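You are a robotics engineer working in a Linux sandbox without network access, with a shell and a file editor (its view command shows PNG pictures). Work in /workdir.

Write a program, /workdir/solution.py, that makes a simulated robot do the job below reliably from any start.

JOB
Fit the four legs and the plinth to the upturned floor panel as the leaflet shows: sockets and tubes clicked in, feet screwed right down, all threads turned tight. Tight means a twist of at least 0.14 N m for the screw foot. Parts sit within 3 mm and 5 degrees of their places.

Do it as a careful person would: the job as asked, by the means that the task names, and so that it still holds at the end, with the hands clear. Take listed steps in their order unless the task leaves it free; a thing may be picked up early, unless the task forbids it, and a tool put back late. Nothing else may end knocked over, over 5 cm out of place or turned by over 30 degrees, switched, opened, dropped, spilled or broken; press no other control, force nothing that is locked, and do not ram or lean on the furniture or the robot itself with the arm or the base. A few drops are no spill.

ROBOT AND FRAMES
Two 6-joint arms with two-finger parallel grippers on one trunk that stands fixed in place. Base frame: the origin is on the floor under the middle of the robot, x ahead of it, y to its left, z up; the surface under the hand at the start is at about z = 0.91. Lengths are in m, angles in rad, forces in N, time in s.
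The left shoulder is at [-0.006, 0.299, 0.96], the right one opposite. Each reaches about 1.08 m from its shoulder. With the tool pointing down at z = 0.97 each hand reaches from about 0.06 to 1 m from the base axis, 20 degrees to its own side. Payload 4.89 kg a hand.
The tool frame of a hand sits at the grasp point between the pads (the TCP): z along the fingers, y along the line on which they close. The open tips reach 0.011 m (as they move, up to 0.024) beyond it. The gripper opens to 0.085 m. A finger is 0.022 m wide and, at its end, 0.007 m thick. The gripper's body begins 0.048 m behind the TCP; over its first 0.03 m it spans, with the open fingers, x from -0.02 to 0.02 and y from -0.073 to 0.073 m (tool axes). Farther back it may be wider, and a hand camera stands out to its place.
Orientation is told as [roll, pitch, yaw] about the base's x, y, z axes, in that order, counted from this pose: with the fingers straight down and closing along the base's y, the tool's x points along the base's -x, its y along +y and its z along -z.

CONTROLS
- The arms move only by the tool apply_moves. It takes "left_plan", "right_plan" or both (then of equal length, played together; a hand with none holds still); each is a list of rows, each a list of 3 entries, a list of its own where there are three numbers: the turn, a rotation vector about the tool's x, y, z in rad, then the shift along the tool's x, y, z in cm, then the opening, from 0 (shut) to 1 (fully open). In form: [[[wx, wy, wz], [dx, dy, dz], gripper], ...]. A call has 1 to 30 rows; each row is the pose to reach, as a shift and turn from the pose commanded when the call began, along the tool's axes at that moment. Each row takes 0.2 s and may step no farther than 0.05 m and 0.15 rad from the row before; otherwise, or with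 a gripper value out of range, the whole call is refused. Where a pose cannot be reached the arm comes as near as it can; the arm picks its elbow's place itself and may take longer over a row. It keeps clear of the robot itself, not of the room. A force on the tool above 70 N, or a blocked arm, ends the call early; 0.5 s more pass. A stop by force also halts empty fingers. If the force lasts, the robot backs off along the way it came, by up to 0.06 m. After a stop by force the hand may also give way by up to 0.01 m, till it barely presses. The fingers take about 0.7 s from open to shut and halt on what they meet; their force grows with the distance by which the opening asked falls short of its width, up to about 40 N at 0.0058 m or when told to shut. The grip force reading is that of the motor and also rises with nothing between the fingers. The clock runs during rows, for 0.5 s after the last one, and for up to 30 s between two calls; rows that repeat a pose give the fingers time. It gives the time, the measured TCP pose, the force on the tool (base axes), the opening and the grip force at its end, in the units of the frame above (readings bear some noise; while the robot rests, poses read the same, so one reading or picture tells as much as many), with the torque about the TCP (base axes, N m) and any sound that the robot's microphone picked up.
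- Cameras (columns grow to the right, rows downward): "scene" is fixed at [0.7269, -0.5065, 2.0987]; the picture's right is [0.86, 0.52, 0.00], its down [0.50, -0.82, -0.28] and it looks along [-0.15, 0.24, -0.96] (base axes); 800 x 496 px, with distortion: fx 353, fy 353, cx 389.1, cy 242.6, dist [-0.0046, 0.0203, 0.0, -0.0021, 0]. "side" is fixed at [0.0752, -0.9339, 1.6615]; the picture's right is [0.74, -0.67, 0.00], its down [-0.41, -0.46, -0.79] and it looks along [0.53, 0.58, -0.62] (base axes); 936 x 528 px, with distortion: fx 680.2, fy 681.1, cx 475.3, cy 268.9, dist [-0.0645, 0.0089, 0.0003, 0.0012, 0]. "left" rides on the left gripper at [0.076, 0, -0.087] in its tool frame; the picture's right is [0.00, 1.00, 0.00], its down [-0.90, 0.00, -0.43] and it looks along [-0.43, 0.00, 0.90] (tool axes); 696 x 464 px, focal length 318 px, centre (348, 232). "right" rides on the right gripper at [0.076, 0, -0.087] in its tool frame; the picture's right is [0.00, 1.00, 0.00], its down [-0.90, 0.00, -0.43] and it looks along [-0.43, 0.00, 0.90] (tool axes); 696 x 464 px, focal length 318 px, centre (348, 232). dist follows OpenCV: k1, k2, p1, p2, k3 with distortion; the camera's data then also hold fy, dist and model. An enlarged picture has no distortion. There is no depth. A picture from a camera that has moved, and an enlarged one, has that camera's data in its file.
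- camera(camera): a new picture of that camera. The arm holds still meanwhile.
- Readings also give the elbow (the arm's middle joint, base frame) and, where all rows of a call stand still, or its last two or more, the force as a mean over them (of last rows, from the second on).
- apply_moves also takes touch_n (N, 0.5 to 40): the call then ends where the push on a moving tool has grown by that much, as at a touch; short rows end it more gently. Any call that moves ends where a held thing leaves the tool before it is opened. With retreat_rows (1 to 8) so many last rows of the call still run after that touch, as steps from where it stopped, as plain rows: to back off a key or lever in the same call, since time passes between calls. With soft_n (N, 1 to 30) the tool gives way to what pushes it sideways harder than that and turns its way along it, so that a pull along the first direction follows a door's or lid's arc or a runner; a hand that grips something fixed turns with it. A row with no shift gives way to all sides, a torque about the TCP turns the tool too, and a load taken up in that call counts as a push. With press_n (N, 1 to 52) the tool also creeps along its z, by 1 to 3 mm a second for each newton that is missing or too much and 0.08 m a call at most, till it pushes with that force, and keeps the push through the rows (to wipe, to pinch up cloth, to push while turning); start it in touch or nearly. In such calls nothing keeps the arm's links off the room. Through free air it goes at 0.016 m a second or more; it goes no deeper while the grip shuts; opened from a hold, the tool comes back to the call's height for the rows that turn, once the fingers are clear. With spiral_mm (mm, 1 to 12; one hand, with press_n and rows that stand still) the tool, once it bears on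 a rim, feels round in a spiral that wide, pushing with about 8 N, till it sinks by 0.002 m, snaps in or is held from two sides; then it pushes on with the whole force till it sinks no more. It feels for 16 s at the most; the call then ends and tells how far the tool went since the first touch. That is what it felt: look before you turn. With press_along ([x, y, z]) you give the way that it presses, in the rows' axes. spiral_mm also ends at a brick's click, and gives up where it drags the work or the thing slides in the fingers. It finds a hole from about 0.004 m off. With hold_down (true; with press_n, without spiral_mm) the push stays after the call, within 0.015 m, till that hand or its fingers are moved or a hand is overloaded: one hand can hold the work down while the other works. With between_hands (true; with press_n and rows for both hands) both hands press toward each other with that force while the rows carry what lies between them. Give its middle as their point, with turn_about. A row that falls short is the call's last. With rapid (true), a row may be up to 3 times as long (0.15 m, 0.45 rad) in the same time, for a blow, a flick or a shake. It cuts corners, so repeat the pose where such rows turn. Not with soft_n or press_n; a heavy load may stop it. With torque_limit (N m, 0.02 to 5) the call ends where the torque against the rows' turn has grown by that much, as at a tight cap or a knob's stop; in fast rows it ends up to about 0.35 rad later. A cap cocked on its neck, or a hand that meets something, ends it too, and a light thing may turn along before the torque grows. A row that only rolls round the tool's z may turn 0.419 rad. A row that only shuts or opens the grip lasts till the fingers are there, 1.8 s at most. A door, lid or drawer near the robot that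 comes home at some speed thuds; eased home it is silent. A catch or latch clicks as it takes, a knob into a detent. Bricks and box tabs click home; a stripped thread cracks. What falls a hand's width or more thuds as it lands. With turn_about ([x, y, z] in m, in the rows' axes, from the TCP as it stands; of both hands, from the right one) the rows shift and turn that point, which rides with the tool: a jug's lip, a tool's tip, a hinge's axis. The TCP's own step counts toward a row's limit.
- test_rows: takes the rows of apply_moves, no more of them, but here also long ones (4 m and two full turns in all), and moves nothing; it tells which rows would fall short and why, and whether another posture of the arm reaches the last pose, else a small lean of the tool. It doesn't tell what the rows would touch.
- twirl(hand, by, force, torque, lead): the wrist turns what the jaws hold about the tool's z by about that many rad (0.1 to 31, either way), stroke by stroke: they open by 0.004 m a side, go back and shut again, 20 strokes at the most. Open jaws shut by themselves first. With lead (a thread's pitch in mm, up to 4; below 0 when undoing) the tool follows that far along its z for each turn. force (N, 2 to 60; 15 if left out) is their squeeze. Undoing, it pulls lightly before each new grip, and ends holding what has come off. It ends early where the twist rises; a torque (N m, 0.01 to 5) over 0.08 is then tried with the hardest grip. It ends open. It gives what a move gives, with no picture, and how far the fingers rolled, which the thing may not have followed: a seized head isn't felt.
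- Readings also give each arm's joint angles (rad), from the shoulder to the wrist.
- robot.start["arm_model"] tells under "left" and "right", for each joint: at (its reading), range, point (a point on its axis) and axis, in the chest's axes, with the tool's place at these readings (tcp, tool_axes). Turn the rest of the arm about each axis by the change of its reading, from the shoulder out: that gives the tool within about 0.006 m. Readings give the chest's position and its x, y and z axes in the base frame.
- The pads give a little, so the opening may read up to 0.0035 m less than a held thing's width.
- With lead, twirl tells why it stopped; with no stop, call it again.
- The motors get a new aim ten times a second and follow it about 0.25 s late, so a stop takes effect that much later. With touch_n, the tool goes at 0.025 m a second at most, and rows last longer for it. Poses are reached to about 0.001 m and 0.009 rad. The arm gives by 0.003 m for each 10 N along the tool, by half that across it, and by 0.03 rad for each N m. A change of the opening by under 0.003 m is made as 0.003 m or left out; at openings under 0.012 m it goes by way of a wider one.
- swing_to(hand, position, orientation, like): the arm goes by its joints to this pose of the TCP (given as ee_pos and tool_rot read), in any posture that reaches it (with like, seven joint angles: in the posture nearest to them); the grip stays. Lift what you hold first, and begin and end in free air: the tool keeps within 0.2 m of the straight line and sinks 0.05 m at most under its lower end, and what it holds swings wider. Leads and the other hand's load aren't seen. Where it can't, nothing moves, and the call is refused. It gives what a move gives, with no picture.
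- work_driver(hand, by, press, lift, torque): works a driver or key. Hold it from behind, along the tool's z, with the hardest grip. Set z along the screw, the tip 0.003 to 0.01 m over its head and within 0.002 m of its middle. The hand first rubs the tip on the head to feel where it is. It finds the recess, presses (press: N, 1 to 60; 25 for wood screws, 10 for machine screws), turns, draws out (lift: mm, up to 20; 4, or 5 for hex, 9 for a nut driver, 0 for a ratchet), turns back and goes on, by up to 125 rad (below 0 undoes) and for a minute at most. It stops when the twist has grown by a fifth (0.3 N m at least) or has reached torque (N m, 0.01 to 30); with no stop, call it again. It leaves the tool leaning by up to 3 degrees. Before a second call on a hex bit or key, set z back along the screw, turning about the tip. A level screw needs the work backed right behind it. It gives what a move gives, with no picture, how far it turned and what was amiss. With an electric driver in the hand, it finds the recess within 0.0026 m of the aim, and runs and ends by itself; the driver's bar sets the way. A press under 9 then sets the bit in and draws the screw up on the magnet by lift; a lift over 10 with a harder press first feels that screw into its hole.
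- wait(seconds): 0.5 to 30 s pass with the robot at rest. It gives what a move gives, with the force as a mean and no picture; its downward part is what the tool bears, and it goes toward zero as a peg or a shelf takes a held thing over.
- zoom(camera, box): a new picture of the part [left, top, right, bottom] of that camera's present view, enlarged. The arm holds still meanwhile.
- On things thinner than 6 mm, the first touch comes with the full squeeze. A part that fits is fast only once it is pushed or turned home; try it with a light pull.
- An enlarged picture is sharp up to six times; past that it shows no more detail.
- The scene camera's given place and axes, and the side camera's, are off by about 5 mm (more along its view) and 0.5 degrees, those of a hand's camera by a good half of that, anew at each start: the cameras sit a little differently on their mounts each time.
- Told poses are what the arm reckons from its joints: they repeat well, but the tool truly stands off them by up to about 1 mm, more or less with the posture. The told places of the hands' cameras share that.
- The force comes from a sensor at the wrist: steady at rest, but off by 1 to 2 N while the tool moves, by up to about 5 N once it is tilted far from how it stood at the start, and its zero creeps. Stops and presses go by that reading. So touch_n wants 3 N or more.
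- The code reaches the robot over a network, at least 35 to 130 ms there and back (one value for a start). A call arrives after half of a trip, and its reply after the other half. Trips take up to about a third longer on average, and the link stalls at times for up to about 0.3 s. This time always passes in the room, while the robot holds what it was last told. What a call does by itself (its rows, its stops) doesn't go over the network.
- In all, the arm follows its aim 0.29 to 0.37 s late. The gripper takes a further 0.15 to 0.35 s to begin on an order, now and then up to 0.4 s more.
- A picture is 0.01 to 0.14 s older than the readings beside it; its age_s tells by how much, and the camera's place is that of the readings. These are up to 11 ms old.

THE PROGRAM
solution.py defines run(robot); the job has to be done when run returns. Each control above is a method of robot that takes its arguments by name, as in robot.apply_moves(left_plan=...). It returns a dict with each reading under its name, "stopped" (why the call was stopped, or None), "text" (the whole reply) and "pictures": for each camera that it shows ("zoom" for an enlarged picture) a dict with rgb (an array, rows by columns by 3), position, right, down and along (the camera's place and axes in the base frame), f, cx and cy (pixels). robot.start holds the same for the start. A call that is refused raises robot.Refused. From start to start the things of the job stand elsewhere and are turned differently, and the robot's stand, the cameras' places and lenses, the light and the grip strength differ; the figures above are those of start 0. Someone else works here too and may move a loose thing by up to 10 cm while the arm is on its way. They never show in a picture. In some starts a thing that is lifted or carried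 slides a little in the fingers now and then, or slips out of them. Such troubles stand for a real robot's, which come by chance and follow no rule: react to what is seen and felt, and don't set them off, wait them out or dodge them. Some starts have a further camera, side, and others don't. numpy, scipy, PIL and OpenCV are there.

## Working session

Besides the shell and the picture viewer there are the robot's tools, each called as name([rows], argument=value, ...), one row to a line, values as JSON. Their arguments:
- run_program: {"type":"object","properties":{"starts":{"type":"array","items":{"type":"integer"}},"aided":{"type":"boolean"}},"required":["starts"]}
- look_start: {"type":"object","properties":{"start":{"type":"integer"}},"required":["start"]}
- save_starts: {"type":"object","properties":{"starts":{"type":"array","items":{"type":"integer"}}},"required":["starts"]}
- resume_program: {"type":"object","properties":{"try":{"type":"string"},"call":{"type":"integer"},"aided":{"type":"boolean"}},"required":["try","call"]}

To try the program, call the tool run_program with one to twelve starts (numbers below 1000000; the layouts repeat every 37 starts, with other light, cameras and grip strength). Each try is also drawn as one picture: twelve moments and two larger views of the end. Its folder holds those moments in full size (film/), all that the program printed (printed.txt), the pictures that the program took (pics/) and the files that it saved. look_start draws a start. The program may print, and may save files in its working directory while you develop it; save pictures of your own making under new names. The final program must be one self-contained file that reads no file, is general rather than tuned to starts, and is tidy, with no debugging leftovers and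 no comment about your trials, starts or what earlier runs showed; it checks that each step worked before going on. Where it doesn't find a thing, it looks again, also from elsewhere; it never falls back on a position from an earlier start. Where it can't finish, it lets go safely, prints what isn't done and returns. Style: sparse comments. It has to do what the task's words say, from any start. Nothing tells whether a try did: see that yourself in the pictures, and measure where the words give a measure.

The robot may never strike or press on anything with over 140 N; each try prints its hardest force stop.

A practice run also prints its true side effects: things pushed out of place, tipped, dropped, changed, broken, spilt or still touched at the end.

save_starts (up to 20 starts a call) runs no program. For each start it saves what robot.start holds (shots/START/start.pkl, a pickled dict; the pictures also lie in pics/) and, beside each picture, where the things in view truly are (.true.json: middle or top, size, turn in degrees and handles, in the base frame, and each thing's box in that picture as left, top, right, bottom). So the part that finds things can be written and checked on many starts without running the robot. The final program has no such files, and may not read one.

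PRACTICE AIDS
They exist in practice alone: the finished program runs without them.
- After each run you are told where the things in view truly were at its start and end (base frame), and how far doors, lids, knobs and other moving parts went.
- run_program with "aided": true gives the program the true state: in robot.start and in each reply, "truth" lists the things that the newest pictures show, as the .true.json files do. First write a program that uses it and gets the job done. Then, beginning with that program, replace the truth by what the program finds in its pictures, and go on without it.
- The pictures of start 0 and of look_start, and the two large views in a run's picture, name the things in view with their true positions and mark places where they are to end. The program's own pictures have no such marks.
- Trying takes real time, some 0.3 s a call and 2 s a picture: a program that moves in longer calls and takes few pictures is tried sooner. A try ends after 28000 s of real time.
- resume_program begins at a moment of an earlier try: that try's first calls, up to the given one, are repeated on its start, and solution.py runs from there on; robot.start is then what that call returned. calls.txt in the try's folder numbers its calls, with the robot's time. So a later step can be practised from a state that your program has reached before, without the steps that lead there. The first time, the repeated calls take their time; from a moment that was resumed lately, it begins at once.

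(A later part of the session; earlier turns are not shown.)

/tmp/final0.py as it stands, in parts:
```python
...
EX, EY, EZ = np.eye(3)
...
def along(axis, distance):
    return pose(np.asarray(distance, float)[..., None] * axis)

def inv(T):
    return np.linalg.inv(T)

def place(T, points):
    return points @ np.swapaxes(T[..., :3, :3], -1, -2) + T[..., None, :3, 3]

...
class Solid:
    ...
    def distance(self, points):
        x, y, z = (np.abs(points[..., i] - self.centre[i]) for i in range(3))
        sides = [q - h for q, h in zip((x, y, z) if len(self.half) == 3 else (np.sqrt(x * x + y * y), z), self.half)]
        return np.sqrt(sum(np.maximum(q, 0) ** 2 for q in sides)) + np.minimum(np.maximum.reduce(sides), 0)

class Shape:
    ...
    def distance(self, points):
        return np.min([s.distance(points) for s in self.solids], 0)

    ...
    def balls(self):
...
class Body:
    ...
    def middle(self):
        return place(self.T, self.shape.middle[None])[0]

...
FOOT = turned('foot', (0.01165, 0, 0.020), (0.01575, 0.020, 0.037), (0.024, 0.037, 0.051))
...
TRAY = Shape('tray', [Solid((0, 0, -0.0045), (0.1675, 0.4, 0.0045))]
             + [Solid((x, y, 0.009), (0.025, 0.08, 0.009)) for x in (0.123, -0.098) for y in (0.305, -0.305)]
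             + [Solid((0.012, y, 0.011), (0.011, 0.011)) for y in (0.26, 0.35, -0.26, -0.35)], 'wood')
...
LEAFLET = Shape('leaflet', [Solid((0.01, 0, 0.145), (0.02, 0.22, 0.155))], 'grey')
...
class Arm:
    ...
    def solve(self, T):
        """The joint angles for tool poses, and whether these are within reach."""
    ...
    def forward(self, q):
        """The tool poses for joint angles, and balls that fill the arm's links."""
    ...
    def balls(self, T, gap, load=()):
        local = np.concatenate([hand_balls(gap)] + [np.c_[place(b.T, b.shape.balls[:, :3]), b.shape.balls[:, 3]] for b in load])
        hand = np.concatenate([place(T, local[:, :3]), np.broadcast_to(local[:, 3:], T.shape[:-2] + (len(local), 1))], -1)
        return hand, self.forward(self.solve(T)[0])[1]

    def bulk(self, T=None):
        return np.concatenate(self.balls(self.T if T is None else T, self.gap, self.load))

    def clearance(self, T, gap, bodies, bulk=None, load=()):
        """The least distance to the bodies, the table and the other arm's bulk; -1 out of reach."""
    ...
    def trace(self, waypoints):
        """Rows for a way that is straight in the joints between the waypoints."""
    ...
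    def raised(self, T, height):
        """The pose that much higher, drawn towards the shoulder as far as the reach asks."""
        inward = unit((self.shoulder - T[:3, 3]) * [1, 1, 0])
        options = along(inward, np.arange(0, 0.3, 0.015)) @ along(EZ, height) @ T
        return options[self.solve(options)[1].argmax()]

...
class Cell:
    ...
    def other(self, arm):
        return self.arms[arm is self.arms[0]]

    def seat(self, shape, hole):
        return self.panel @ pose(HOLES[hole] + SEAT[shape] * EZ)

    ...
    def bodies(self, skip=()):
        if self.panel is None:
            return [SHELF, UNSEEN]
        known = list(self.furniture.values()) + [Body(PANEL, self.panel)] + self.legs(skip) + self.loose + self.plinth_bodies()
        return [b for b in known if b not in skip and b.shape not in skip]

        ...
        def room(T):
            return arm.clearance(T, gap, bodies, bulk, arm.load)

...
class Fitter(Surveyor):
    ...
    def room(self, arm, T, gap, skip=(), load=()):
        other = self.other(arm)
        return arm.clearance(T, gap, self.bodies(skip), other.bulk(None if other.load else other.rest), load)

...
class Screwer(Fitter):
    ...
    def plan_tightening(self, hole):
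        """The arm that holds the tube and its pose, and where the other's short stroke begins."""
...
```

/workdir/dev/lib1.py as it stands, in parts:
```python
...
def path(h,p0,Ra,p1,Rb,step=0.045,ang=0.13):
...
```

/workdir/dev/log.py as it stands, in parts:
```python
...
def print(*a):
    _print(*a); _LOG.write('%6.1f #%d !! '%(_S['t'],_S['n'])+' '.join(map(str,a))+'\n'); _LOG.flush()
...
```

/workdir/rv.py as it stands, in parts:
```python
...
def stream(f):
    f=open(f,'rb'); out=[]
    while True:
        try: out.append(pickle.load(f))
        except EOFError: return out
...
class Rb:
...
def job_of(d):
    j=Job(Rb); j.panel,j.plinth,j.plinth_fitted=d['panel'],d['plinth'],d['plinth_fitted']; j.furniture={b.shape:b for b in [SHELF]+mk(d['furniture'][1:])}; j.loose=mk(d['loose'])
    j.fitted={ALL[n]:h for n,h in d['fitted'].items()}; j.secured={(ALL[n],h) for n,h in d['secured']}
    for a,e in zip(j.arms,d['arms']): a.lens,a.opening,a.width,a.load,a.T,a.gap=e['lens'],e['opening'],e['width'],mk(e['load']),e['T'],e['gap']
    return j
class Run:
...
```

View /workdir/runs/031_start103/film.png

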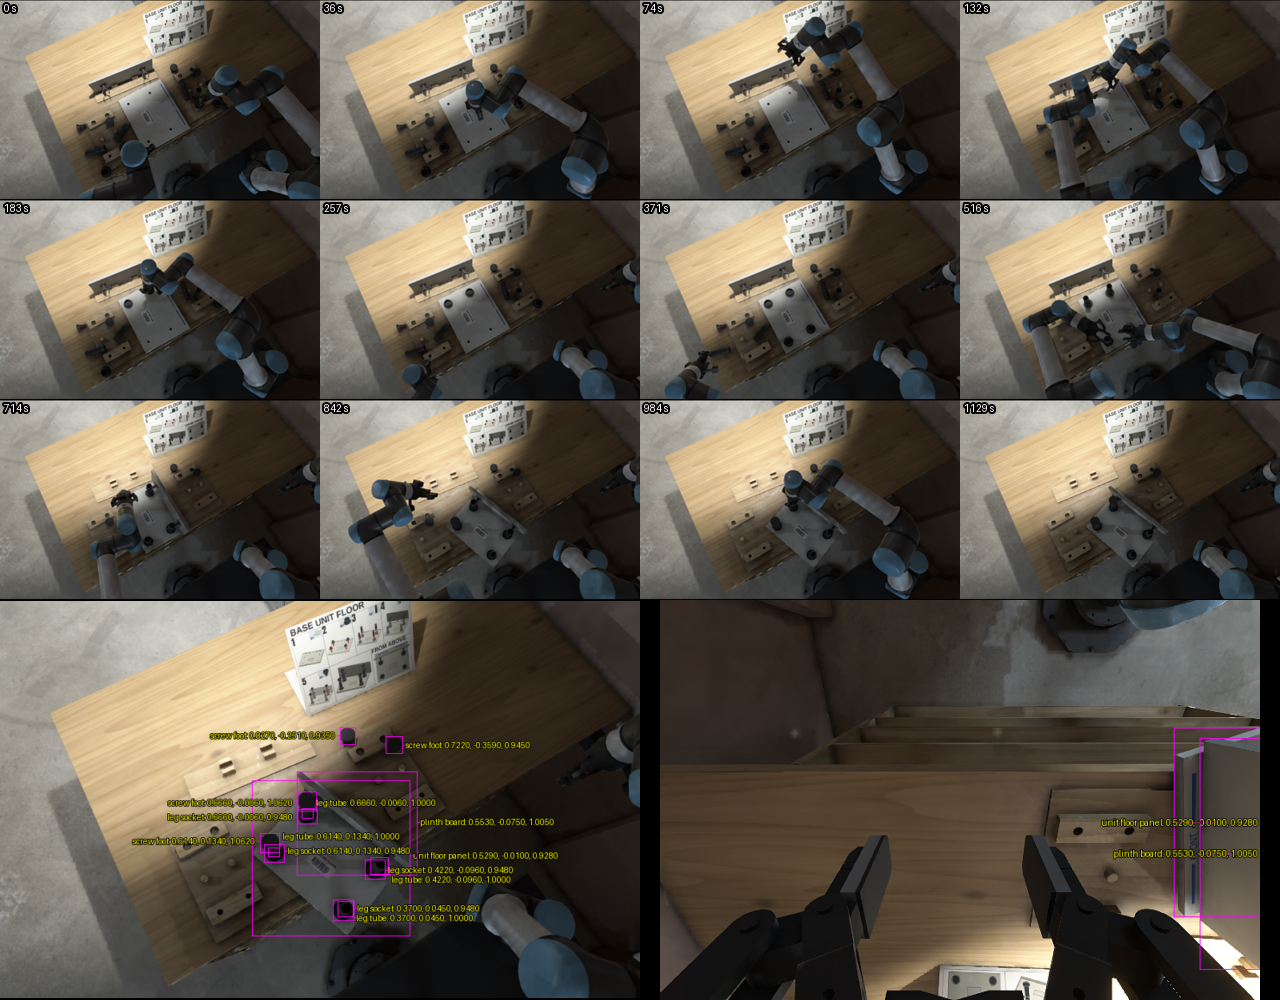

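```bash
cd /workdir && awk '$1>700 && $1<900' runs/031_start103/log.txt | cut -c1-170; echo; sed -n '385,402p' runs/031_start103/calls.txt | cut -c1-200
```

```text
 713.7 #336 p98 in hand 0.8 [-0.78, 0.03, -0.86] [-0.01, 0.23, 0.01] ERR [0.9, 0.7, -0.6] tilt 0.3/1
 713.7 #336 p98 panel 0.7 [2.05, -0.12] PERR [-1.5, 1.0]
 713.7 #336 p98 target 0.68 [-0.33, -1.23, -0.63] PERR [0.5, 0.8]
 717.0 #338 p98 lowered 4 [-0.0, 0.6, 17.1] [-0.1, 0.5, -0.6]
 718.9 #339 p98 lowered 10 [0.3, 1.0, 9.2] [0.6, 3.2, 4.9]
 726.4 #345 p100 panel 0.47 [-1.44, 0.75] PERR [0.4, 0.6]
 726.4 #345 p100 target 0.76 [0.3, -1.1, 7.4] PERR [-1.0, 1.3]
 726.4 #345 p100 stroke 5.6 0.26 8.4
 742.8 #351 p100 turned 4.7 [1.1, 0.3, 4.1]
 756.2 #357 p100 turned 4.7 [4.0, 0.2, 2.8]
 770.1 #363 p100 turned 4.7 [5.7, -0.3, 0.1]
 784.0 #369 p100 turned 4.7 [1.9, -1.0, 6.2]
 792.9 #375 p102 panel 0.57 [-2.14, 2.12] PERR [-0.7, 1.2]
 792.9 #375 p102 target 0.76 [0.97, -0.96, -1.47] PERR [-2.9, 3.3]
 792.9 #375 p102 tighten 24.0 60.0 holder=left
 812.0 #382 p102 held turn [-0.39, -0.22, 0.5] stopped=stopped in row 3 (right hand): the torqu
 812.8 #383 p102 nip 0.23
 813.7 #384 p102 nip 0.21
 814.6 #385 p102 nip 0.17
 815.5 #386 p102 nip 0.21
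 816.4 #387 p102 nip 0.24
 817.3 #388 p102 nip 0.29
 818.6 #389 p102 twist 0.29
 834.0 #397 p104 panel 0.1 [-2.06, -1.33] PERR [-24.9, -82.7]
 834.0 #397 p104 target 0.25 [0.4, -4.0, -7.7] PERR [-24.9, -82.7]
 836.5 #398 p104 STOP stopped in row 8 (left hand): the held thing left the tool; the commanded pose is now the measured one
 836.5 #398 p104 TEXT heard: thud
 836.5 #398 !! Trying again: the left hand was stopped on its way: stopped in row 8 (left hand): the held thing left the tool; the commanded pose is now the measured one.
 841.7 #402 p106 panel 0.04 [10.2, 0.5] PERR [99.1, 25.3]
 841.7 #402 p106 target 0.15 [0.7, -5.9, 0.3] PERR [99.1, 25.3]
 846.1 #406 p108 panel 0.52 [-100.1, -22.6] PERR [99.1, 25.3]
 851.1 #410 p110 panel 0.74 [0.12, -0.29] PERR [-1.0, 2.7]
 851.1 #410 p110 target 0.72 [0.48, -2.28, -1.65] PERR [-0.9, 2.5]
 851.1 #410 p110 tighten 0.26 70.0 holder=left
 869.7 #417 p110 held turn [-0.11, -0.0, 0.45] stopped=stopped in row 2 (right hand): the torqu
 870.6 #418 p110 nip 0.12
 871.5 #419 p110 nip 0.46
 872.8 #420 p110 twist 0.45
 886.1 #428 p112 panel 0.72 [-0.38, 2.04] PERR [-0.4, 0.2]
 886.1 #428 p112 target 0.73 [0.35, -1.81, -1.14] PERR [-0.8, 2.2]

385 814.6 s apply_moves
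386 815.5 s apply_moves
387 816.4 s apply_moves
388 817.3 s apply_moves
389 818.6 s apply_moves
390 819.9 s apply_moves
391 821.0 s apply_moves
392 825.7 s apply_moves
393 827.0 s apply_moves
394 831.4 s apply_moves
395 831.4 s camera
396 834.0 s apply_moves
397 834.0 s camera
398 836.5 s apply_moves
399 838.2 s apply_moves
400 838.2 s camera
401 841.7 s apply_moves
402 841.8 s camera
```

```bash
cd /workdir && awk '($1>425 && $1<450) || ($1>900 && $1<1000) || ($1>1380 && $1<1640)' runs/031_start97/log.txt | grep -v -e nip -e held -e turned | cut -c1-190; cat rv.py t_v.py
```

```text
 428.4 #181 p52 in hand 0.85 [-0.13, 0.58, 2.4] [0.07, 1.64, -0.41] ERR [0.3, 1.4, -0.6] tilt 1.8/2
 428.4 #181 p52 panel 0.82 [1.84, 2.3] PERR [0.3, -0.7]
 428.4 #181 p52 target 0.8 [-1.02, -1.08, -1.19] PERR [2.1, 1.6]
 432.8 #183 p52 lowered 4 [-0.2, 0.0, 23.8] [-0.5, 0.4, 0.0]
 436.5 #184 p52 lowered 10 [-0.53, 0.37, 2.42] [0.1, 0.3, 1.2]
 437.6 #185 p52 press 32 [-1.9, 1.8, 11.9] 1052.8
 438.9 #186 p52 press 48 [-2.7, 2.0, 23.4] 1052.3
 440.6 #187 p52 STOP stopped in row 2 (left hand): the arm was blocked (forearm on something outside); the commanded pose is now the measured one
 440.6 #187 p52 TEXT heard: snap
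 440.6 #187 p52 press 50 [-0.4, 0.3, -8.1] 1051.5 sounds=heard: snap
 901.2 #382 p93 inspect foot 0.84 [-0.45, -1.46, 0.17] ERR [0.6, 0.6, -1.3] tilt 3.1/2
 901.2 #382 p93 plan 0.6 3.1 0.0 [52.0, 0.0, 16.0, 0.0]
 906.9 #384 p94 before 0.85 0.86
 912.0 #386 p94 gripped 48.8
 931.0 #393 p95 STOP stopped in row 7 (left hand): the arm was blocked (forearm on something outside); the commanded pose is now the measured one
 931.0 #393 !! Trying again: the left hand was stopped on its way: stopped in row 7 (left hand): the arm was blocked (forearm on something outside); the commanded pose is now the measured on
 959.4 #406 p97 panel 0.46 [-35.6, -57.0] PERR [35.1, 56.4]
 997.7 #426 p105 listed [0.71, 0.17, 0.94] found=[('foot', np.float64(1.76))]
 997.7 #426 p105 listed [0.71, -0.59, 0.94] found=[('foot', np.float64(1.64))]
1381.6 #610 p137 inspect foot 0.9 [0.22, -0.35, -0.99] ERR [0.4, 0.0, 0.3] tilt 179.8/180
1381.6 #610 p137 plan 2.24 58.3 121.6 [14.5, 10.6, 20.0, 0.1]
1387.9 #612 p138 before 0.88 0.37
1392.3 #614 p138 gripped 36.4
1416.6 #624 p140 panel 0.66 [-0.83, -1.1] PERR [0.5, 0.6]
1427.8 #632 p144 listed [0.66, -0.25, 0.97]
1449.5 #642 p148 listed [0.71, 0.15, 0.94]
1462.9 #651 p152 listed [0.71, -0.57, 0.94]
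1473.2 #659 p156 listed [0.71, -0.21, 0.94]
1502.9 #669 p160 listed [1.01, 0.15, 0.94]
1517.1 #678 p164 listed [1.01, -0.57, 0.94]
1532.3 #686 p168 listed [1.01, -0.21, 0.94]
1557.6 #694 p172 listed [0.71, -0.91, 0.94]
1557.6 #694 !! Trying again: no foot was found.
1575.9 #704 p176 listed [0.71, 0.15, 0.94]
1589.4 #713 p180 listed [0.71, -0.57, 0.94]
1599.6 #721 p184 listed [0.71, -0.21, 0.94] found=[('foot', np.float64(1.61))]
1613.4 #725 p186 inspect foot 0.77 [-0.04, -0.97, -0.15] ERR [0.6, 0.3, -0.5] tilt 68.3/71
1613.4 #725 p186 plan 1.06 3.5 71.8 [46.5, 7.6, 20.0, -0.1]
1617.1 #727 p187 before 0.78 0.4
1622.0 #729 p187 gripped 48.0
# view logged pictures with the model drawn in:  rv.py run pic pic ...   (state at the next call is drawn)
from off import *
import sys
def stream(f):
    f=open(f,'rb'); out=[]
    while True:
        try: out.append(pickle.load(f))
        except EOFError: return out
ALL={s.name:s for s in PARTS+(TRAY,LEAFLET,STAND,SHELF.shape,UNSEEN.shape)}
def log(*a,**k): pass
class Rb:
    start={'pictures':{}}
for n,y in (('left',.56),('right',-.56)):
    Rb.start.update({n+'_tool_rot':[0,0,0],n+'_ee_pos':[.36,y,1.26],n+'_finger_gap':.085,n+'_wrist_force':[0,0,0],n+'_wrist_torque':[0,0,0]})
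def mk(l):
    out=[]
    for n,T,sc in l: b=Body(ALL[n],T); b.score=sc; out.append(b)
    return out
def job_of(d):
    j=Job(Rb); j.panel,j.plinth,j.plinth_fitted=d['panel'],d['plinth'],d['plinth_fitted']; j.furniture={b.shape:b for b in [SHELF]+mk(d['furniture'][1:])}; j.loose=mk(d['loose'])
    j.fitted={ALL[n]:h for n,h in d['fitted'].items()}; j.secured={(ALL[n],h) for n,h in d['secured']}
    for a,e in zip(j.arms,d['arms']): a.lens,a.opening,a.width,a.load,a.T,a.gap=e['lens'],e['opening'],e['width'],mk(e['load']),e['T'],e['gap']
    return j
class Run:
    def __init__(s,name):
        s.dir=glob.glob('/workdir/runs/'+name+'*')[0] if not glob.glob('/workdir/runs/'+name) else '/workdir/runs/'+name
        s.pics={p['pic']:p for p in stream(s.dir+'/pics.pkl')}; s.states={d['n']:d for d in stream(s.dir+'/states.pkl')}
    def pic(s,k,j=None):
        e=s.pics[k]; j0=job_of(e['state']); d=dict(e['data']); d['rgb']=cv2.imdecode(d['rgb'],1)
        a=[a for a in j0.arms if a.name==e['cam']]
        p=Picture(d,a[0],j0.other(a[0])) if a else Picture(d)
        return p
    def before(s,k): return job_of(s.pics[k]['state'])
    def after(s,k): return job_of(s.states.get(s.pics[k]['n'],s.pics[k]['state']))
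if __name__=='__main__':
    r=Run(sys.argv[1]); ims=[]
    for k in map(int,sys.argv[2:]):
        p=r.pic(k); j=r.after(k)
        im=draw(p,[b for b in j.scenery() if b.shape.name not in('unseen','leaflet')]+([Body(BORES,j.panel)] if j.panel is not None else []),gamma=.6,scale=1.15)
        m=cv2.resize(p.fingers,im.shape[1::-1],interpolation=0); im[(m>0)&(cv2.erode(m,np.ones((3,3)))==0)]=(0,0,255)
        cv2.putText(im,str(k),(5,25),0,.9,(0,255,255),2); ims.append(im)
    mont(ims,2 if len(ims)<7 else 3,size=(800,533) if len(ims)<7 else (600,400))
from rv import *
import sys
ims=[]
for a in sys.argv[1:]:
    run,ks=a.split(':'); r=Run(run)
    for k in map(int,ks.split(',')):
        im=(255*(r.pic(k).rgb/255)**.7).astype(np.uint8)[...,::-1].copy(); cv2.putText(im,run[-7:]+' %d'%k,(5,25),0,.8,(0,255,255),2); ims.append(im)
mont(ims,2 if len(ims)<5 else 3,size=(696,464) if len(ims)<5 else (540,360))
```

```bash
cd /workdir && cat > t_x.py <<'E'
from rv import *
r=Run('031_start103')
for n in range(378,399):
    j=job_of(r.states[n]); a=j.arms[0]
    print(n,a.T[:3,3].round(3),a.T[:3,2].round(2),a.T[:3,1].round(2),'gap %.1f op %.1f'%(1e3*a.gap,1e3*a.opening), 'room %.1f'%(1e3*a.clearance(a.T,a.gap,j.bodies())))
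print(j.panel[:3,3],j.panel[:3,0],j.fitted[FOOT],[j.seat(FOOT,h)[:3,3].round(3) for h in range(4)])
E
python3 t_x.py; python3 t_v.py 031_start103:101,102,103,104; ls runs/031_start97/film runs/031_start97 | head -40
```

```text
378 [0.768 0.126 1.02 ] [-0.46 -0.73 -0.5 ] [ 0.85 -0.53 -0.  ] gap 32.4 op 0.0 room 0.7
379 [0.767 0.126 1.02 ] [-0.46 -0.73 -0.5 ] [ 0.85 -0.53 -0.  ] gap 32.4 op 0.0 room 0.6
380 [0.767 0.126 1.02 ] [-0.46 -0.73 -0.5 ] [ 0.85 -0.53 -0.  ] gap 32.4 op 0.0 room 0.5
381 [0.767 0.126 1.02 ] [-0.46 -0.73 -0.5 ] [ 0.85 -0.53 -0.  ] gap 32.4 op 0.0 room 0.6
382 [0.768 0.126 1.02 ] [-0.46 -0.73 -0.5 ] [ 0.85 -0.53 -0.  ] gap 32.4 op 0.0 room 0.7
383 [0.767 0.126 1.02 ] [-0.47 -0.73 -0.5 ] [ 0.84 -0.54 -0.  ] gap 32.4 op 0.0 room 0.5
384 [0.767 0.126 1.02 ] [-0.47 -0.73 -0.5 ] [ 0.84 -0.54 -0.  ] gap 32.4 op 0.0 room 0.5
385 [0.767 0.126 1.02 ] [-0.47 -0.73 -0.5 ] [ 0.84 -0.54 -0.  ] gap 32.4 op 0.0 room 0.5
386 [0.767 0.126 1.02 ] [-0.47 -0.73 -0.5 ] [ 0.84 -0.54 -0.  ] gap 32.4 op 0.0 room 0.5
387 [0.767 0.126 1.02 ] [-0.47 -0.73 -0.5 ] [ 0.84 -0.54 -0.  ] gap 32.4 op 0.0 room 0.5
388 [0.767 0.126 1.02 ] [-0.47 -0.73 -0.5 ] [ 0.84 -0.54 -0.  ] gap 32.4 op 0.0 room 0.4
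389 [0.767 0.126 1.02 ] [-0.47 -0.73 -0.5 ] [ 0.84 -0.54 -0.  ] gap 32.4 op 47.0 room 0.5
390 [0.767 0.126 1.02 ] [-0.47 -0.73 -0.5 ] [ 0.84 -0.54 -0.  ] gap 46.8 op 47.0 room 7.7
391 [0.767 0.126 1.02 ] [-0.47 -0.73 -0.5 ] [ 0.84 -0.54 -0.  ] gap 46.8 op 47.0 room 7.6
392 [0.767 0.126 1.02 ] [-0.47 -0.73 -0.5 ] [ 0.84 -0.54 -0.  ] gap 46.8 op 47.0 room 7.7
393 [0.79  0.162 1.045] [-0.47 -0.73 -0.5 ] [ 0.84 -0.54 -0.  ] gap 46.8 op 47.0 room -1000.0
394 [0.704 0.085 1.173] [ 0.55  0.15 -0.82] [0.4  0.81 0.42] gap 50.1 op 47.0 room 30.0
395 [0.704 0.085 1.173] [ 0.55  0.15 -0.82] [0.4  0.81 0.42] gap 50.1 op 47.0 room 30.0
396 [0.771 0.17  1.18 ] [ 0.01 -0.52 -0.85] [ 0.93  0.32 -0.19] gap 50.1 op 47.0 room 30.0
397 [0.771 0.17  1.18 ] [ 0.01 -0.52 -0.85] [ 0.93  0.32 -0.19] gap 50.1 op 47.0 room 30.0
398 [0.612 0.041 1.256] [ 0.01 -0.13 -0.99] [ 0.28  0.95 -0.12] gap 47.2 op 47.0 room 30.0
[0.62810587 0.01533758 0.93700001] [-3.46701013e-02 -9.99398811e-01  7.56226473e-11] {2} [array([ 0.756, -0.034,  1.037]), array([ 0.497, -0.025,  1.037]), array([0.762, 0.116, 1.037]), array([0.502, 0.125, 1.037])]
runs/031_start97:
calls.txt
film
film.png
log.txt
pics
pics.pkl
printed.txt
solution.py
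states.pkl

runs/031_start97/film:
00_0s.png
01_45s.png
02_119s.png
03_196s.png
04_278s.png
05_433s.png
06_601s.png
07_868s.png
08_1016s.png
09_1252s.png
10_1468s.png
11_1769s.png
```

View /workdir/pics/m.png

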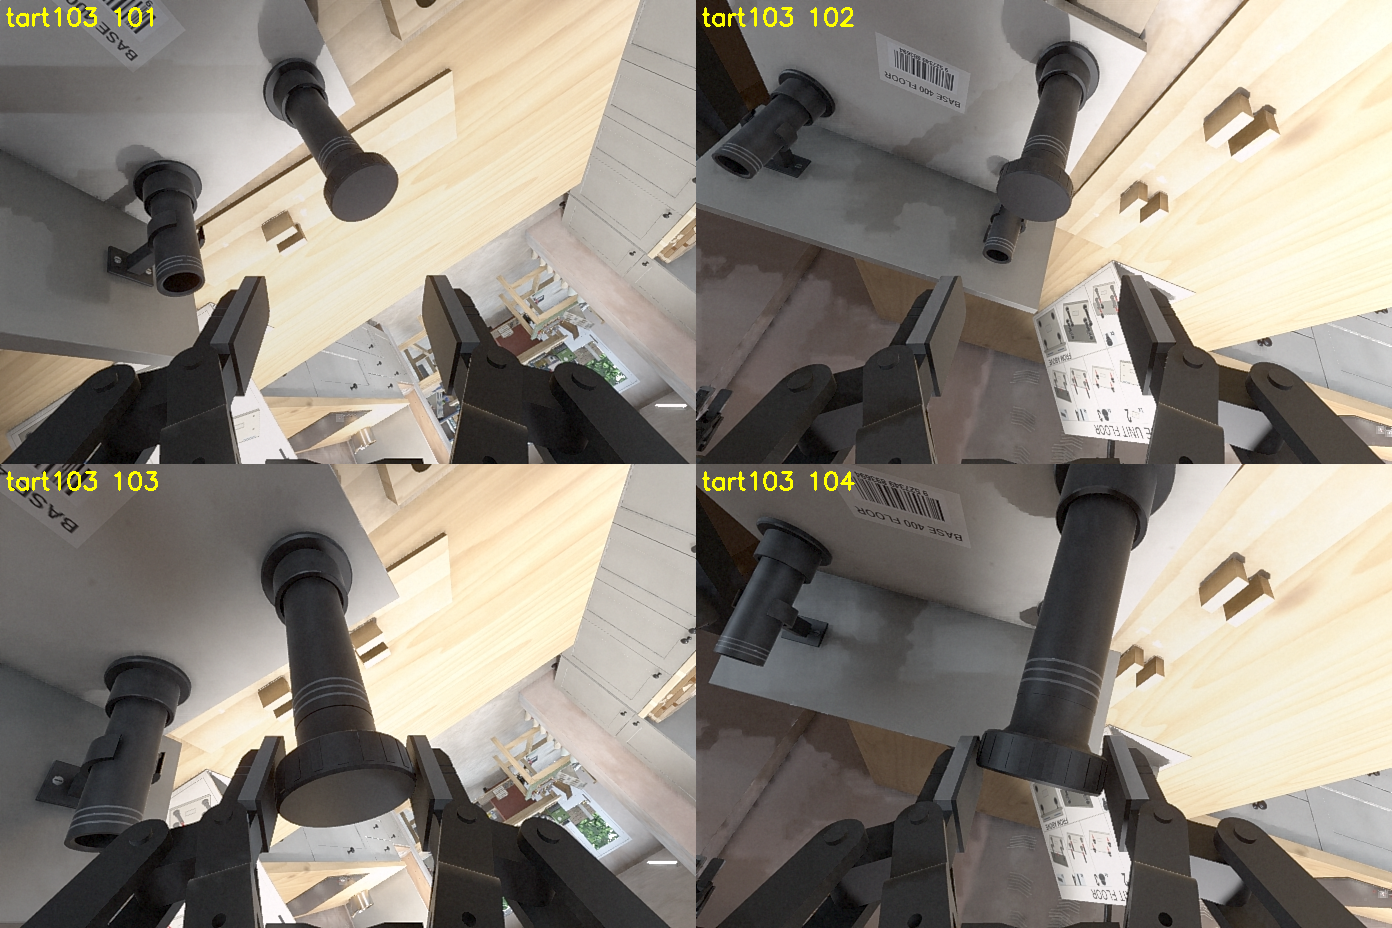

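```bash
cd /workdir && cat > t_x.py <<'E'
from rv import *
r=Run('031_start97')
for n in (183,184,186,187,188,189,390,391,392,393,394):
    j=job_of(r.states[n]); a=j.arms[0]
    q,ok=a.solve(a.T); hand,links=a.balls(a.T,a.gap)
    d=[(round(1e3*float((b.distance(links[:,:3])-links[:,3]).min())),b.shape.name,int((b.distance(links[:,:3])-links[:,3]).argmin())) for b in j.bodies()]
    print(n,a.T[:3,3].round(3),a.T[:3,2].round(2),q.round(2),ok,sorted(d)[:2],'low',(links[:,2]-links[:,3]).round(3)[[6,15,16,19,20,22]])
print(j.furniture[LEAFLET].T[:3,3],j.furniture[LEAFLET].T[:3,0], j.panel[:3,3])
E
python3 t_x.py; awk '($1>886 && $1<1065)' runs/031_start103/log.txt | grep -v -e nip -e held -e turned | cut -c1-150; python3 - <<'E'
import cv2,numpy as np
a=[cv2.imread('/workdir/runs/031_start97/film/'+f) for f in ('05_433s.png','08_1016s.png')]
print(a[0].shape); cv2.imwrite('/workdir/pics/m.png',(255*(np.hstack(a)/255)**.7).astype(np.uint8))
E
```

```text
183 [ 0.769 -0.011  1.074] [ 0.85 -0.48 -0.2 ] [ 0.33  0.68  1.63  3.68  1.39 -0.05] True [(39, 'tray', 20), (42, 'shelf', 0)] low [1.215 0.973 0.975 0.975 0.951 1.034]
184 [ 0.77  -0.011  1.053] [ 0.85 -0.49 -0.21] [ 0.33  0.71  1.64  3.71  1.38 -0.05] True [(22, 'tray', 20), (42, 'shelf', 0)] low [1.206 0.954 0.956 0.956 0.931 1.015]
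186 [ 0.77  -0.012  1.052] [ 0.85 -0.49 -0.2 ] [ 0.33  0.72  1.63  3.73  1.38 -0.05] True [(17, 'tray', 20), (42, 'shelf', 0)] low [1.204 0.95  0.952 0.952 0.927 1.01 ]
187 [ 0.77  -0.012  1.052] [ 0.85 -0.49 -0.18] [ 0.33  0.73  1.63  3.74  1.38 -0.04] True [(14, 'tray', 20), (42, 'shelf', 0)] low [1.201 0.946 0.948 0.948 0.923 1.007]
188 [ 0.771 -0.012  1.052] [ 0.85 -0.49 -0.19] [ 0.33  0.73  1.63  3.74  1.38 -0.04] True [(13, 'tray', 20), (42, 'shelf', 0)] low [1.201 0.946 0.948 0.948 0.924 1.007]
189 [ 0.771 -0.013  1.052] [ 0.85 -0.49 -0.18] [ 0.33  0.73  1.63  3.74  1.38 -0.04] True [(13, 'tray', 20), (42, 'shelf', 0)] low [1.201 0.946 0.948 0.948 0.923 1.007]
390 [0.819 0.047 1.177] [ 0.44 -0.64 -0.63] [ 0.13  0.52  1.21  2.42  0.96 -2.18] True [(42, 'shelf', 0), (241, 'tube', 20)] low [1.254 1.214 1.216 1.216 1.2   1.254]
391 [ 0.737 -0.198  1.115] [ 0.23 -0.86 -0.45] [ 0.4   0.77  1.12  2.77  0.79 -2.54] True [(37, 'tube', 20), (42, 'shelf', 0)] low [1.191 1.094 1.096 1.096 1.076 1.142]
392 [ 0.737 -0.198  1.115] [ 0.23 -0.86 -0.45] [ 0.4   0.77  1.12  2.77  0.79 -2.54] True [(37, 'tube', 20), (42, 'shelf', 0)] low [1.191 1.094 1.096 1.096 1.076 1.142]
393 [ 0.701 -0.255  1.119] [ 0.87 -0.35 -0.35] [ 0.76  0.83  1.1   3.11  1.92 -2.32] True [(31, 'tube', 16), (42, 'shelf', 0)] low [1.173 1.06  1.062 1.062 1.039 1.118]
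394 [ 0.665 -0.243  1.134] [ 0.87 -0.35 -0.36] [ 0.78  0.74  1.21  3.13  1.94 -2.31] True [(42, 'shelf', 0), (65, 'tube', 16)] low [1.199 1.077 1.079 1.079 1.055 1.134]
[ 0.96979093 -0.60453409  0.91      ] [ 0.91235857 -0.03651382 -0.40776045] [ 0.74311018 -0.149556    0.93700001]
 886.1 #428 p112 panel 0.72 [-0.38, 2.04] PERR [-0.4, 0.2]
 886.1 #428 p112 target 0.73 [0.35, -1.81, -1.14] PERR [-0.8, 2.2]
 907.7 #445 p120 listed [0.53, 0.37, 0.94] found=[('foot', np.float64(1.77)), ('foot', np.float64(1.72)), ('foot', np.float64(1.24))]
 907.7 #445 p120 listed [0.53, -0.39, 0.94] found=[('foot', np.float64(1.77)), ('foot', np.float64(1.69)), ('foot', np.float64(1.24))]
 919.2 #450 p122 inspect foot 0.89 [0.13, 0.44, 0.18] ERR [0.0, 0.1, -1.2] tilt 0.1/0
 919.2 #450 p122 plan 0.57 0.09 0.0 [52.0, 0.0, 16.0, 0.0]
 924.0 #452 p123 before 0.8 0.96
 928.9 #454 p123 gripped 48.8
 955.3 #463 p125 in hand 0.73 [-0.68, -0.23, -1.25] [0.02, 0.65, -0.0] ERR [0.5, 0.2, 0.0] tilt 1.1/0
 955.3 #463 p125 panel 0.55 [-1.78, 2.81] PERR [-0.4, 0.4]
 955.3 #463 p125 target 0.61 [1.62, -2.16, -0.66] PERR [-2.2, 3.2]
 959.3 #465 p125 lowered 4 [-0.3, 0.9, 9.0] [-0.4, -0.7, 0.9]
 972.8 #472 p127 panel 0.61 [0.26, 0.34] PERR [-0.8, 2.0]
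 972.8 #472 p127 target 0.74 [0.4, -1.0, 7.3] PERR [-0.6, 2.3]
 972.8 #472 p127 stroke 5.6 0.26 8.3
1033.7 #501 p129 panel 0.56 [-0.41, 1.35] PERR [-0.2, 1.3]
1033.7 #501 p129 target 0.69 [0.2, -1.38, -1.3] PERR [-0.6, 2.7]
1033.7 #501 p129 tighten 0.26 70.0 holder=left
1038.0 #502 p129 make way [0.0, 0.0, 0.0] [30.0, 30.0, 30.0] 30.0
1038.0 #502 !! Trying again: no free way for the left hand.
1045.1 #506 p131 panel 0.58 [-0.52, 1.23] PERR [-0.4, 1.3]
1045.1 #506 p131 target 0.7 [0.76, -0.95, -1.59] PERR [-0.9, 2.5]
1045.1 #506 p131 tighten 0.26 70.0 holder=left
1049.4 #507 p131 make way [0.0, 0.0, 0.0] [30.0, 30.0, 30.0] 30.0
1049.4 #507 !! Trying again: no free way for the left hand.
1056.5 #511 p133 panel 0.61 [-0.98, 0.84] PERR [-0.2, 1.6]
1056.5 #511 p133 target 0.68 [0.55, -1.2, -1.29] PERR [-1.2, 2.4]
1056.5 #511 p133 tighten 0.26 70.0 holder=left
1060.8 #512 p133 make way [0.0, 0.0, 0.0] [30.0, 30.0, 30.0] 30.0
1060.8 #512 !! Trying again: no free way for the left hand.
(400, 640, 3)
```

View /workdir/pics/m.png

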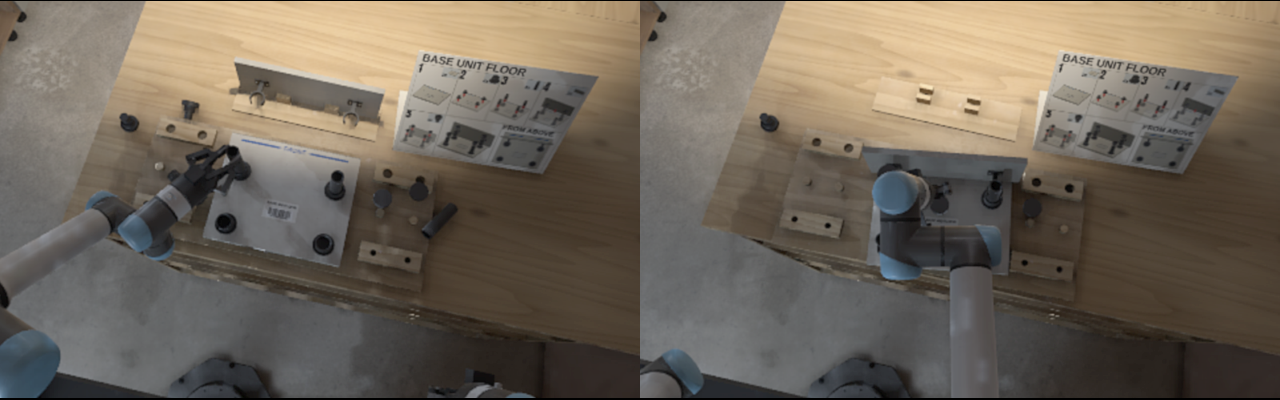

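```bash
cd /workdir && cat > t_x.py <<'E'
from rv import *
r=Run('031_start97')
j=job_of(r.states[392]); a=j.arms[0]; b=job_of(r.states[393]).arms[0]
q0,q1=a.solve(a.T)[0],a.solve(b.T)[0]
for t in np.linspace(0,1.4,15):
    T,links=a.forward(q0+t*(q1-q0))
    hand=a.balls(T,a.gap)[0]
    d=[(round(1e3*float((x.distance(links[:,:3])-links[:,3]).min())),x.shape.name,x.middle[:2].round(2).tolist(),int((x.distance(links[:,:3])-links[:,3]).argmin())) for x in j.bodies() if x.shape.name!='shelf']
    dh=[(round(1e3*float((x.distance(hand[:,:3])-hand[:,3]).min())),x.shape.name) for x in j.bodies()]
    print(round(t,1),sorted(d)[0],sorted(dh)[0],links[[15,19,20],:3].round(3).tolist())
j=job_of(r.states[187]); a=j.arms[0]; links=a.balls(a.T,a.gap)[1]
print(links[[14,15,16,19,20,21,22]].round(3)); print(place(inv(j.furniture[TRAY].T),links[[15,16,19,20],:3]).round(3)); print([(b.shape.name,b.middle.round(3)) for b in j.loose])
print(j.furniture[TRAY].T[:3,3])
E
python3 t_x.py; grep -l "forearm\|was blocked" runs/*/log.txt runs/*/printed.txt 2>/dev/null; grep -h "was blocked" runs/*/log.txt | cut -c1-140
```

```text
0.0 (37, 'tube', [0.64, -0.02], 20) (67, 'foot') [[0.675, 0.159, 1.146], [0.64, 0.076, 1.146], [0.608, 0.042, 1.126]]
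0.1 (29, 'tube', [0.64, -0.02], 20) (61, 'tube') [[0.667, 0.137, 1.142], [0.628, 0.055, 1.142], [0.596, 0.022, 1.123]]
0.2 (26, 'tube', [0.64, -0.02], 20) (51, 'tube') [[0.657, 0.115, 1.139], [0.616, 0.035, 1.139], [0.583, 0.002, 1.119]]
0.3 (29, 'tube', [0.64, -0.02], 20) (44, 'tube') [[0.647, 0.093, 1.136], [0.604, 0.015, 1.136], [0.57, -0.017, 1.115]]
0.4 (33, 'tube', [0.64, -0.02], 19) (39, 'tube') [[0.636, 0.072, 1.133], [0.59, -0.005, 1.133], [0.556, -0.036, 1.111]]
0.5 (30, 'tube', [0.64, -0.02], 18) (37, 'tube') [[0.625, 0.051, 1.129], [0.576, -0.024, 1.129], [0.541, -0.054, 1.108]]
0.6 (27, 'tube', [0.64, -0.02], 17) (38, 'tube') [[0.612, 0.031, 1.126], [0.561, -0.043, 1.126], [0.525, -0.072, 1.104]]
0.7 (22, 'tube', [0.64, -0.02], 15) (42, 'tube') [[0.599, 0.011, 1.122], [0.545, -0.061, 1.122], [0.509, -0.089, 1.1]]
0.8 (20, 'tube', [0.64, -0.02], 16) (48, 'tube') [[0.585, -0.009, 1.119], [0.528, -0.079, 1.119], [0.492, -0.106, 1.097]]
0.9 (22, 'tube', [0.64, -0.02], 16) (52, 'tube') [[0.571, -0.028, 1.116], [0.511, -0.096, 1.116], [0.475, -0.122, 1.093]]
1.0 (31, 'tube', [0.64, -0.02], 16) (54, 'tube') [[0.555, -0.047, 1.112], [0.494, -0.112, 1.112], [0.457, -0.138, 1.089]]
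1.1 (45, 'tube', [0.64, -0.02], 16) (60, 'tube') [[0.539, -0.065, 1.109], [0.475, -0.128, 1.109], [0.438, -0.153, 1.086]]
1.2 (63, 'tube', [0.64, -0.02], 16) (62, 'tube') [[0.523, -0.082, 1.106], [0.457, -0.143, 1.106], [0.419, -0.167, 1.082]]
1.3 (83, 'tube', [0.64, -0.02], 16) (68, 'tube') [[0.505, -0.099, 1.102], [0.437, -0.158, 1.102], [0.399, -0.181, 1.078]]
1.4 (105, 'tube', [0.64, -0.02], 16) (73, 'tube') [[0.487, -0.115, 1.099], [0.417, -0.172, 1.099], [0.379, -0.194, 1.075]]
[[0.557 0.251 1.033 0.052]
 [0.59  0.24  0.998 0.052]
 [0.594 0.254 0.998 0.05 ]
 [0.561 0.155 0.998 0.05 ]
 [0.542 0.115 0.973 0.05 ]
 [0.55  0.112 1.015 0.05 ]
 [0.557 0.11  1.057 0.05 ]]
[[-0.153  0.39   0.079]
 [-0.148  0.404  0.079]
 [-0.182  0.304  0.079]
 [-0.201  0.264  0.054]]
[('tube', array([0.709, 0.112, 0.935])), ('tube', array([ 0.766, -0.569,  0.927])), ('foot', array([ 0.823, -0.495,  0.944])), ('foot', array([ 0.783, -0.405,  0.944])), ('foot', array([0.932, 0.171, 0.929])), ('foot', array([0.86 , 0.327, 0.935]))]
[ 0.74279093 -0.14953409  0.919     ]
runs/023_start60/log.txt
runs/031_start97/log.txt
runs/031_start97/printed.txt
 450.4 #209 p56 STOP stopped in row 3 (left hand): the arm was blocked (forearm on something outside); the commanded pose is now the measure
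 440.6 #187 p52 STOP stopped in row 2 (left hand): the arm was blocked (forearm on something outside); the commanded pose is now the measure
 931.0 #393 p95 STOP stopped in row 7 (left hand): the arm was blocked (forearm on something outside); the commanded pose is now the measure
 931.0 #393 !! Trying again: the left hand was stopped on its way: stopped in row 7 (left hand): the arm was blocked (forearm on something o
```

```bash
cd /workdir && cat > t_x.py <<'E'
from rv import *
import os
res=[]
for d in sorted(glob.glob('runs/02[1-9]_*')+glob.glob('runs/03*')):
    if not os.path.exists(d+'/states.pkl'): continue
    try: st=stream(d+'/states.pkl')
    except Exception as e: continue
    for s in st:
        if s['panel'] is None or 'T' not in s['arms'][0]: continue
        for k in (0,1):
            if s['arms'][k]['T'][2,3]>1.2: continue
            a=Arm(('left','right')[k],Rb.start); q=a.solve(s['arms'][k]['T'])[0]; links=a.forward(q)[1]
            if links[7:,2].min()>1.17: continue
            j=job_of(s); bs=[b for b in j.bodies() if b.shape.name not in('shelf','unseen','leaflet')]
            D=np.array([b.distance(links[:,:3]) for b in bs]+[np.where(links[:,0]>.45,links[:,2]-.91,1)])
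            res.append((d[5:],s['n'],k,D.min(0),[([b.shape.name for b in bs]+['table'])[i] for i in D.argmin(0)],links))
pickle.dump(res,open('/tmp/res.pkl','wb'))
for name,idx in (('fore mid',range(9,14)),('fore end',[14,15]),('w1',[17,18,19]),('w2',[20])):
    print(name); seen=set(); c=0
    for r in sorted(res,key=lambda r:r[3][list(idx)].min()):
        key=(r[0],r[1]//8)
        if key in seen: continue
        seen.add(key); i=list(idx)[r[3][list(idx)].argmin()]; print('  ',r[0],r[1],r[2],i,round(1e3*r[3][i]),r[4][i],r[5][i,:3].round(3)); c+=1
        if c>6: break
E
python3 t_x.py
```

```text
fore mid
   031_start106 208 0 9 67 tube [0.488 0.153 1.099]
   031_start106 206 0 13 115 tube [0.612 0.085 1.172]
   022_start48 656 0 13 116 table [0.707 0.51  1.026]
   022_start65 1045 0 13 117 tube [0.616 0.013 1.158]
   022_start65 1048 0 13 120 tube [0.616 0.017 1.16 ]
   021_start23 83 0 13 120 tube [0.724 0.224 1.06 ]
   030_start102 265 1 11 132 tube [ 0.643 -0.365  1.163]
fore end
   022_start65 261 0 15 68 tray [0.635 0.24  0.996]
   023_start60 208 0 15 68 tray [0.593 0.236 1.   ]
   031_start97 189 0 15 68 tray [0.591 0.24  0.998]
   023_start60 207 0 15 69 tray [0.593 0.236 1.001]
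   023_start49 509 0 15 72 tube [0.408 0.068 1.008]
   023_start49 500 0 15 72 tube [0.408 0.066 1.007]
   023_start49 513 0 15 72 tube [0.408 0.067 1.008]
w1
   023_start60 208 0 17 70 tray [0.586 0.217 1.   ]
   022_start65 261 0 17 70 tray [0.629 0.221 0.996]
   031_start97 189 0 17 71 tray [0.584 0.221 0.998]
   023_start60 207 0 17 71 tray [0.586 0.217 1.001]
   022_start69 553 0 17 72 tube [0.409 0.127 1.093]
   022_start48 662 0 17 73 foot [0.646 0.093 1.157]
   022_start40 156 0 17 73 tray [0.461 0.348 0.992]
w2
   030_start77 159 0 20 57 tray [0.443 0.236 0.968]
   022_start40 156 0 20 57 tray [0.441 0.236 0.967]
   022_start48 656 0 20 60 table [0.797 0.387 0.97 ]
   022_start39 161 1 20 61 table [ 0.539 -0.307  0.971]
   022_start65 260 0 20 61 table [0.589 0.113 0.971]
   030_start77 180 1 20 62 tray [ 0.44  -0.28   0.972]
   023_start38 181 1 20 62 tray [ 0.44  -0.257  0.971]
```

```bash
cd /workdir && cat > t_x.py <<'E'
from rv import *
r=Run('031_start103')
j=job_of(r.states[502]); a=j.arms[0]
print([(s.name,h) for s,h in j.secured if s is FOOT], j.fitted[FOOT])
hole=[h for h in j.fitted[FOOT] if (FOOT,h) not in j.secured][0]
holder,T,start=j.plan_tightening(hole)
goal=T@along(EZ,-.05); holder.opening=.047
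print(holder.name,goal[:3,3],goal[:3,2],holder.solve(goal)[0].round(2),holder.T[:3,3],holder.solve(holder.T)[0].round(2))
bodies=j.bodies(); bulk=j.other(holder).bulk()
for h in (0,.05,.11,.18,.26):
    R=holder.raised(goal,h); way=[holder.T,R,goal] if h else [holder.T,goal]
    P=holder.trace(way); room=holder.clearance(P,.047,bodies,bulk)
    print(h,R[:3,3].round(3),holder.solve(R)[1],(1e3*room).round()[-26:].astype(int).tolist(), room.min())
E
python3 t_x.py;  awk '($1>380 && $1<520)' runs/031_start106/log.txt | cut -c1-150 | head -40
```

```text
[('foot', 2)] {0, 2}
left [0.61650216 0.02210925 1.06086324] [ 0.81264315 -0.47184036 -0.34202014] [ 0.37  0.38  2.08  3.68  1.43 -0.05] [0.3592 0.5583 1.2609] [-0.85 -0.39  1.57  1.18  1.57 -0.85]
0 [0.617 0.022 1.061] True [30, 30, 30, 30, 30, 30, 30, 30, 30, 30, 30, 30, 30, 30, 30, 30, 22, 8, 3, -2, -4, -8, -12, -17, -9, 10] -0.01746717127444738
0.05 [0.617 0.022 1.111] True [30, 30, 30, 30, 30, 30, 30, 30, 30, 30, 30, 30, 30, 30, 30, 30, 28, 17, 13, 12, 18, 16, 17, 22, 13, 10] 0.010374641390715953
0.11 [0.617 0.022 1.171] True [30, 30, 30, 30, 30, 30, 30, 30, 30, 30, 30, 30, 30, 30, 30, 30, 30, 30, 30, 30, 30, 30, 30, 19, 13, 10] 0.010374641390715953
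0.18 [0.617 0.022 1.241] True [30, 30, 30, 30, 30, 30, 30, 30, 30, 30, 30, 30, 30, 30, 30, 30, 30, 30, 30, 30, 30, 30, 28, 16, 12, 10] 0.010374641390715953
0.26 [0.617 0.022 1.321] True [30, 30, 30, 30, 30, 30, 30, 30, 30, 30, 30, 30, 30, 30, 30, 30, 30, 30, 30, 30, 30, 30, 23, 11, 11, 10] 0.010374641390715953
 385.3 #177 p51 in hand 0.85 [-1.83, -0.16, 0.33] [-0.0, -1.46, 0.08] ERR [-0.4, -0.2, 0.0] tilt 1.6/1
 385.3 #177 p51 panel 0.59 [-0.29, -0.67] PERR [-0.2, -0.3]
 385.3 #177 p51 target 0.75 [-0.74, 1.06, -1.21] PERR [-0.5, -1.0]
 390.9 #179 p51 lowered 4 [-0.06, -0.24, 2.19] [0.1, 0.2, 2.1]
 392.0 #180 p51 press 32 [1.3, -0.5, 18.5] 1007.3
 393.0 #181 p51 TEXT heard: snap
 393.0 #181 p51 press 48 [5.8, -1.2, 36.9] 1006.3 sounds=heard: snap
 407.4 #189 p53 inspect tube 0.82 [1.73, -0.14, -0.66] ERR [-0.4, -0.9, 1.0] tilt 88.0/90
 407.4 #189 p53 plan 1.29 15.7 -72.2 [59.7, -14.7, 20.0, -0.8]
 411.5 #191 p54 before 0.83 1.35
 416.1 #193 p54 gripped 31.5
 435.8 #201 p56 in hand 0.8 [0.55, 0.88, 2.58] [-0.02, -1.93, -0.03] ERR [0.6, 0.8, -0.1] tilt 2.0/2
 435.8 #201 p56 panel 0.83 [0.4, 3.1] PERR [-1.3, -0.2]
 435.8 #201 p56 target 0.77 [0.76, -2.62, -0.06] PERR [-0.8, 2.9]
 439.1 #203 p56 lowered 4 [0.1, 0.1, 23.2] [0.2, 0.0, -0.2]
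 442.5 #204 p56 lowered 10 [0.38, 0.67, 1.51] [0.9, 0.9, 1.5]
 443.8 #205 p56 TEXT heard: snap
 443.8 #205 p56 press 32 [7.6, 0.8, 17.5] 1002.6 sounds=heard: snap
 447.7 #208 p56 TEXT left hand out of reach, approached as far as the arm can: row 3 (row 3: joint 3 at its end (1 is at the shoulder); short by 0.003
 458.0 #213 p58 inspect tube 0.78 [0.73, -0.43, 0.26] ERR [0.2, 0.3, 0.6] tilt 88.1/90
 458.0 #213 p58 plan 1.14 0.38 -87.7 [87.1, -12.5, 20.0, -0.5]
 463.5 #215 p59 before 0.45 3.9
 468.1 #217 p59 gripped 0.0
 468.1 #217 !! Trying again: a tube was not gripped.
 479.0 #223 p61 panel 0.75 [-3.2, -0.1] PERR [1.3, -1.0]
 490.2 #231 p65 listed [0.61, -0.33, 0.94] found=[('tube', np.float64(1.71)), ('foot', np.float64(1.76)), ('foot', np.float64(1.68)), ('foot', np.floa
 507.3 #235 p67 inspect tube 0.83 [1.18, -0.65, -1.13] ERR [0.9, -0.4, 0.4] tilt 89.7/90
 507.3 #235 p67 plan 2.83 39.4 51.1 [84.5, 13.3, 16.0, -0.1]
 513.2 #237 p68 before 0.78 3.5
 517.8 #239 p68 gripped 32.4
```

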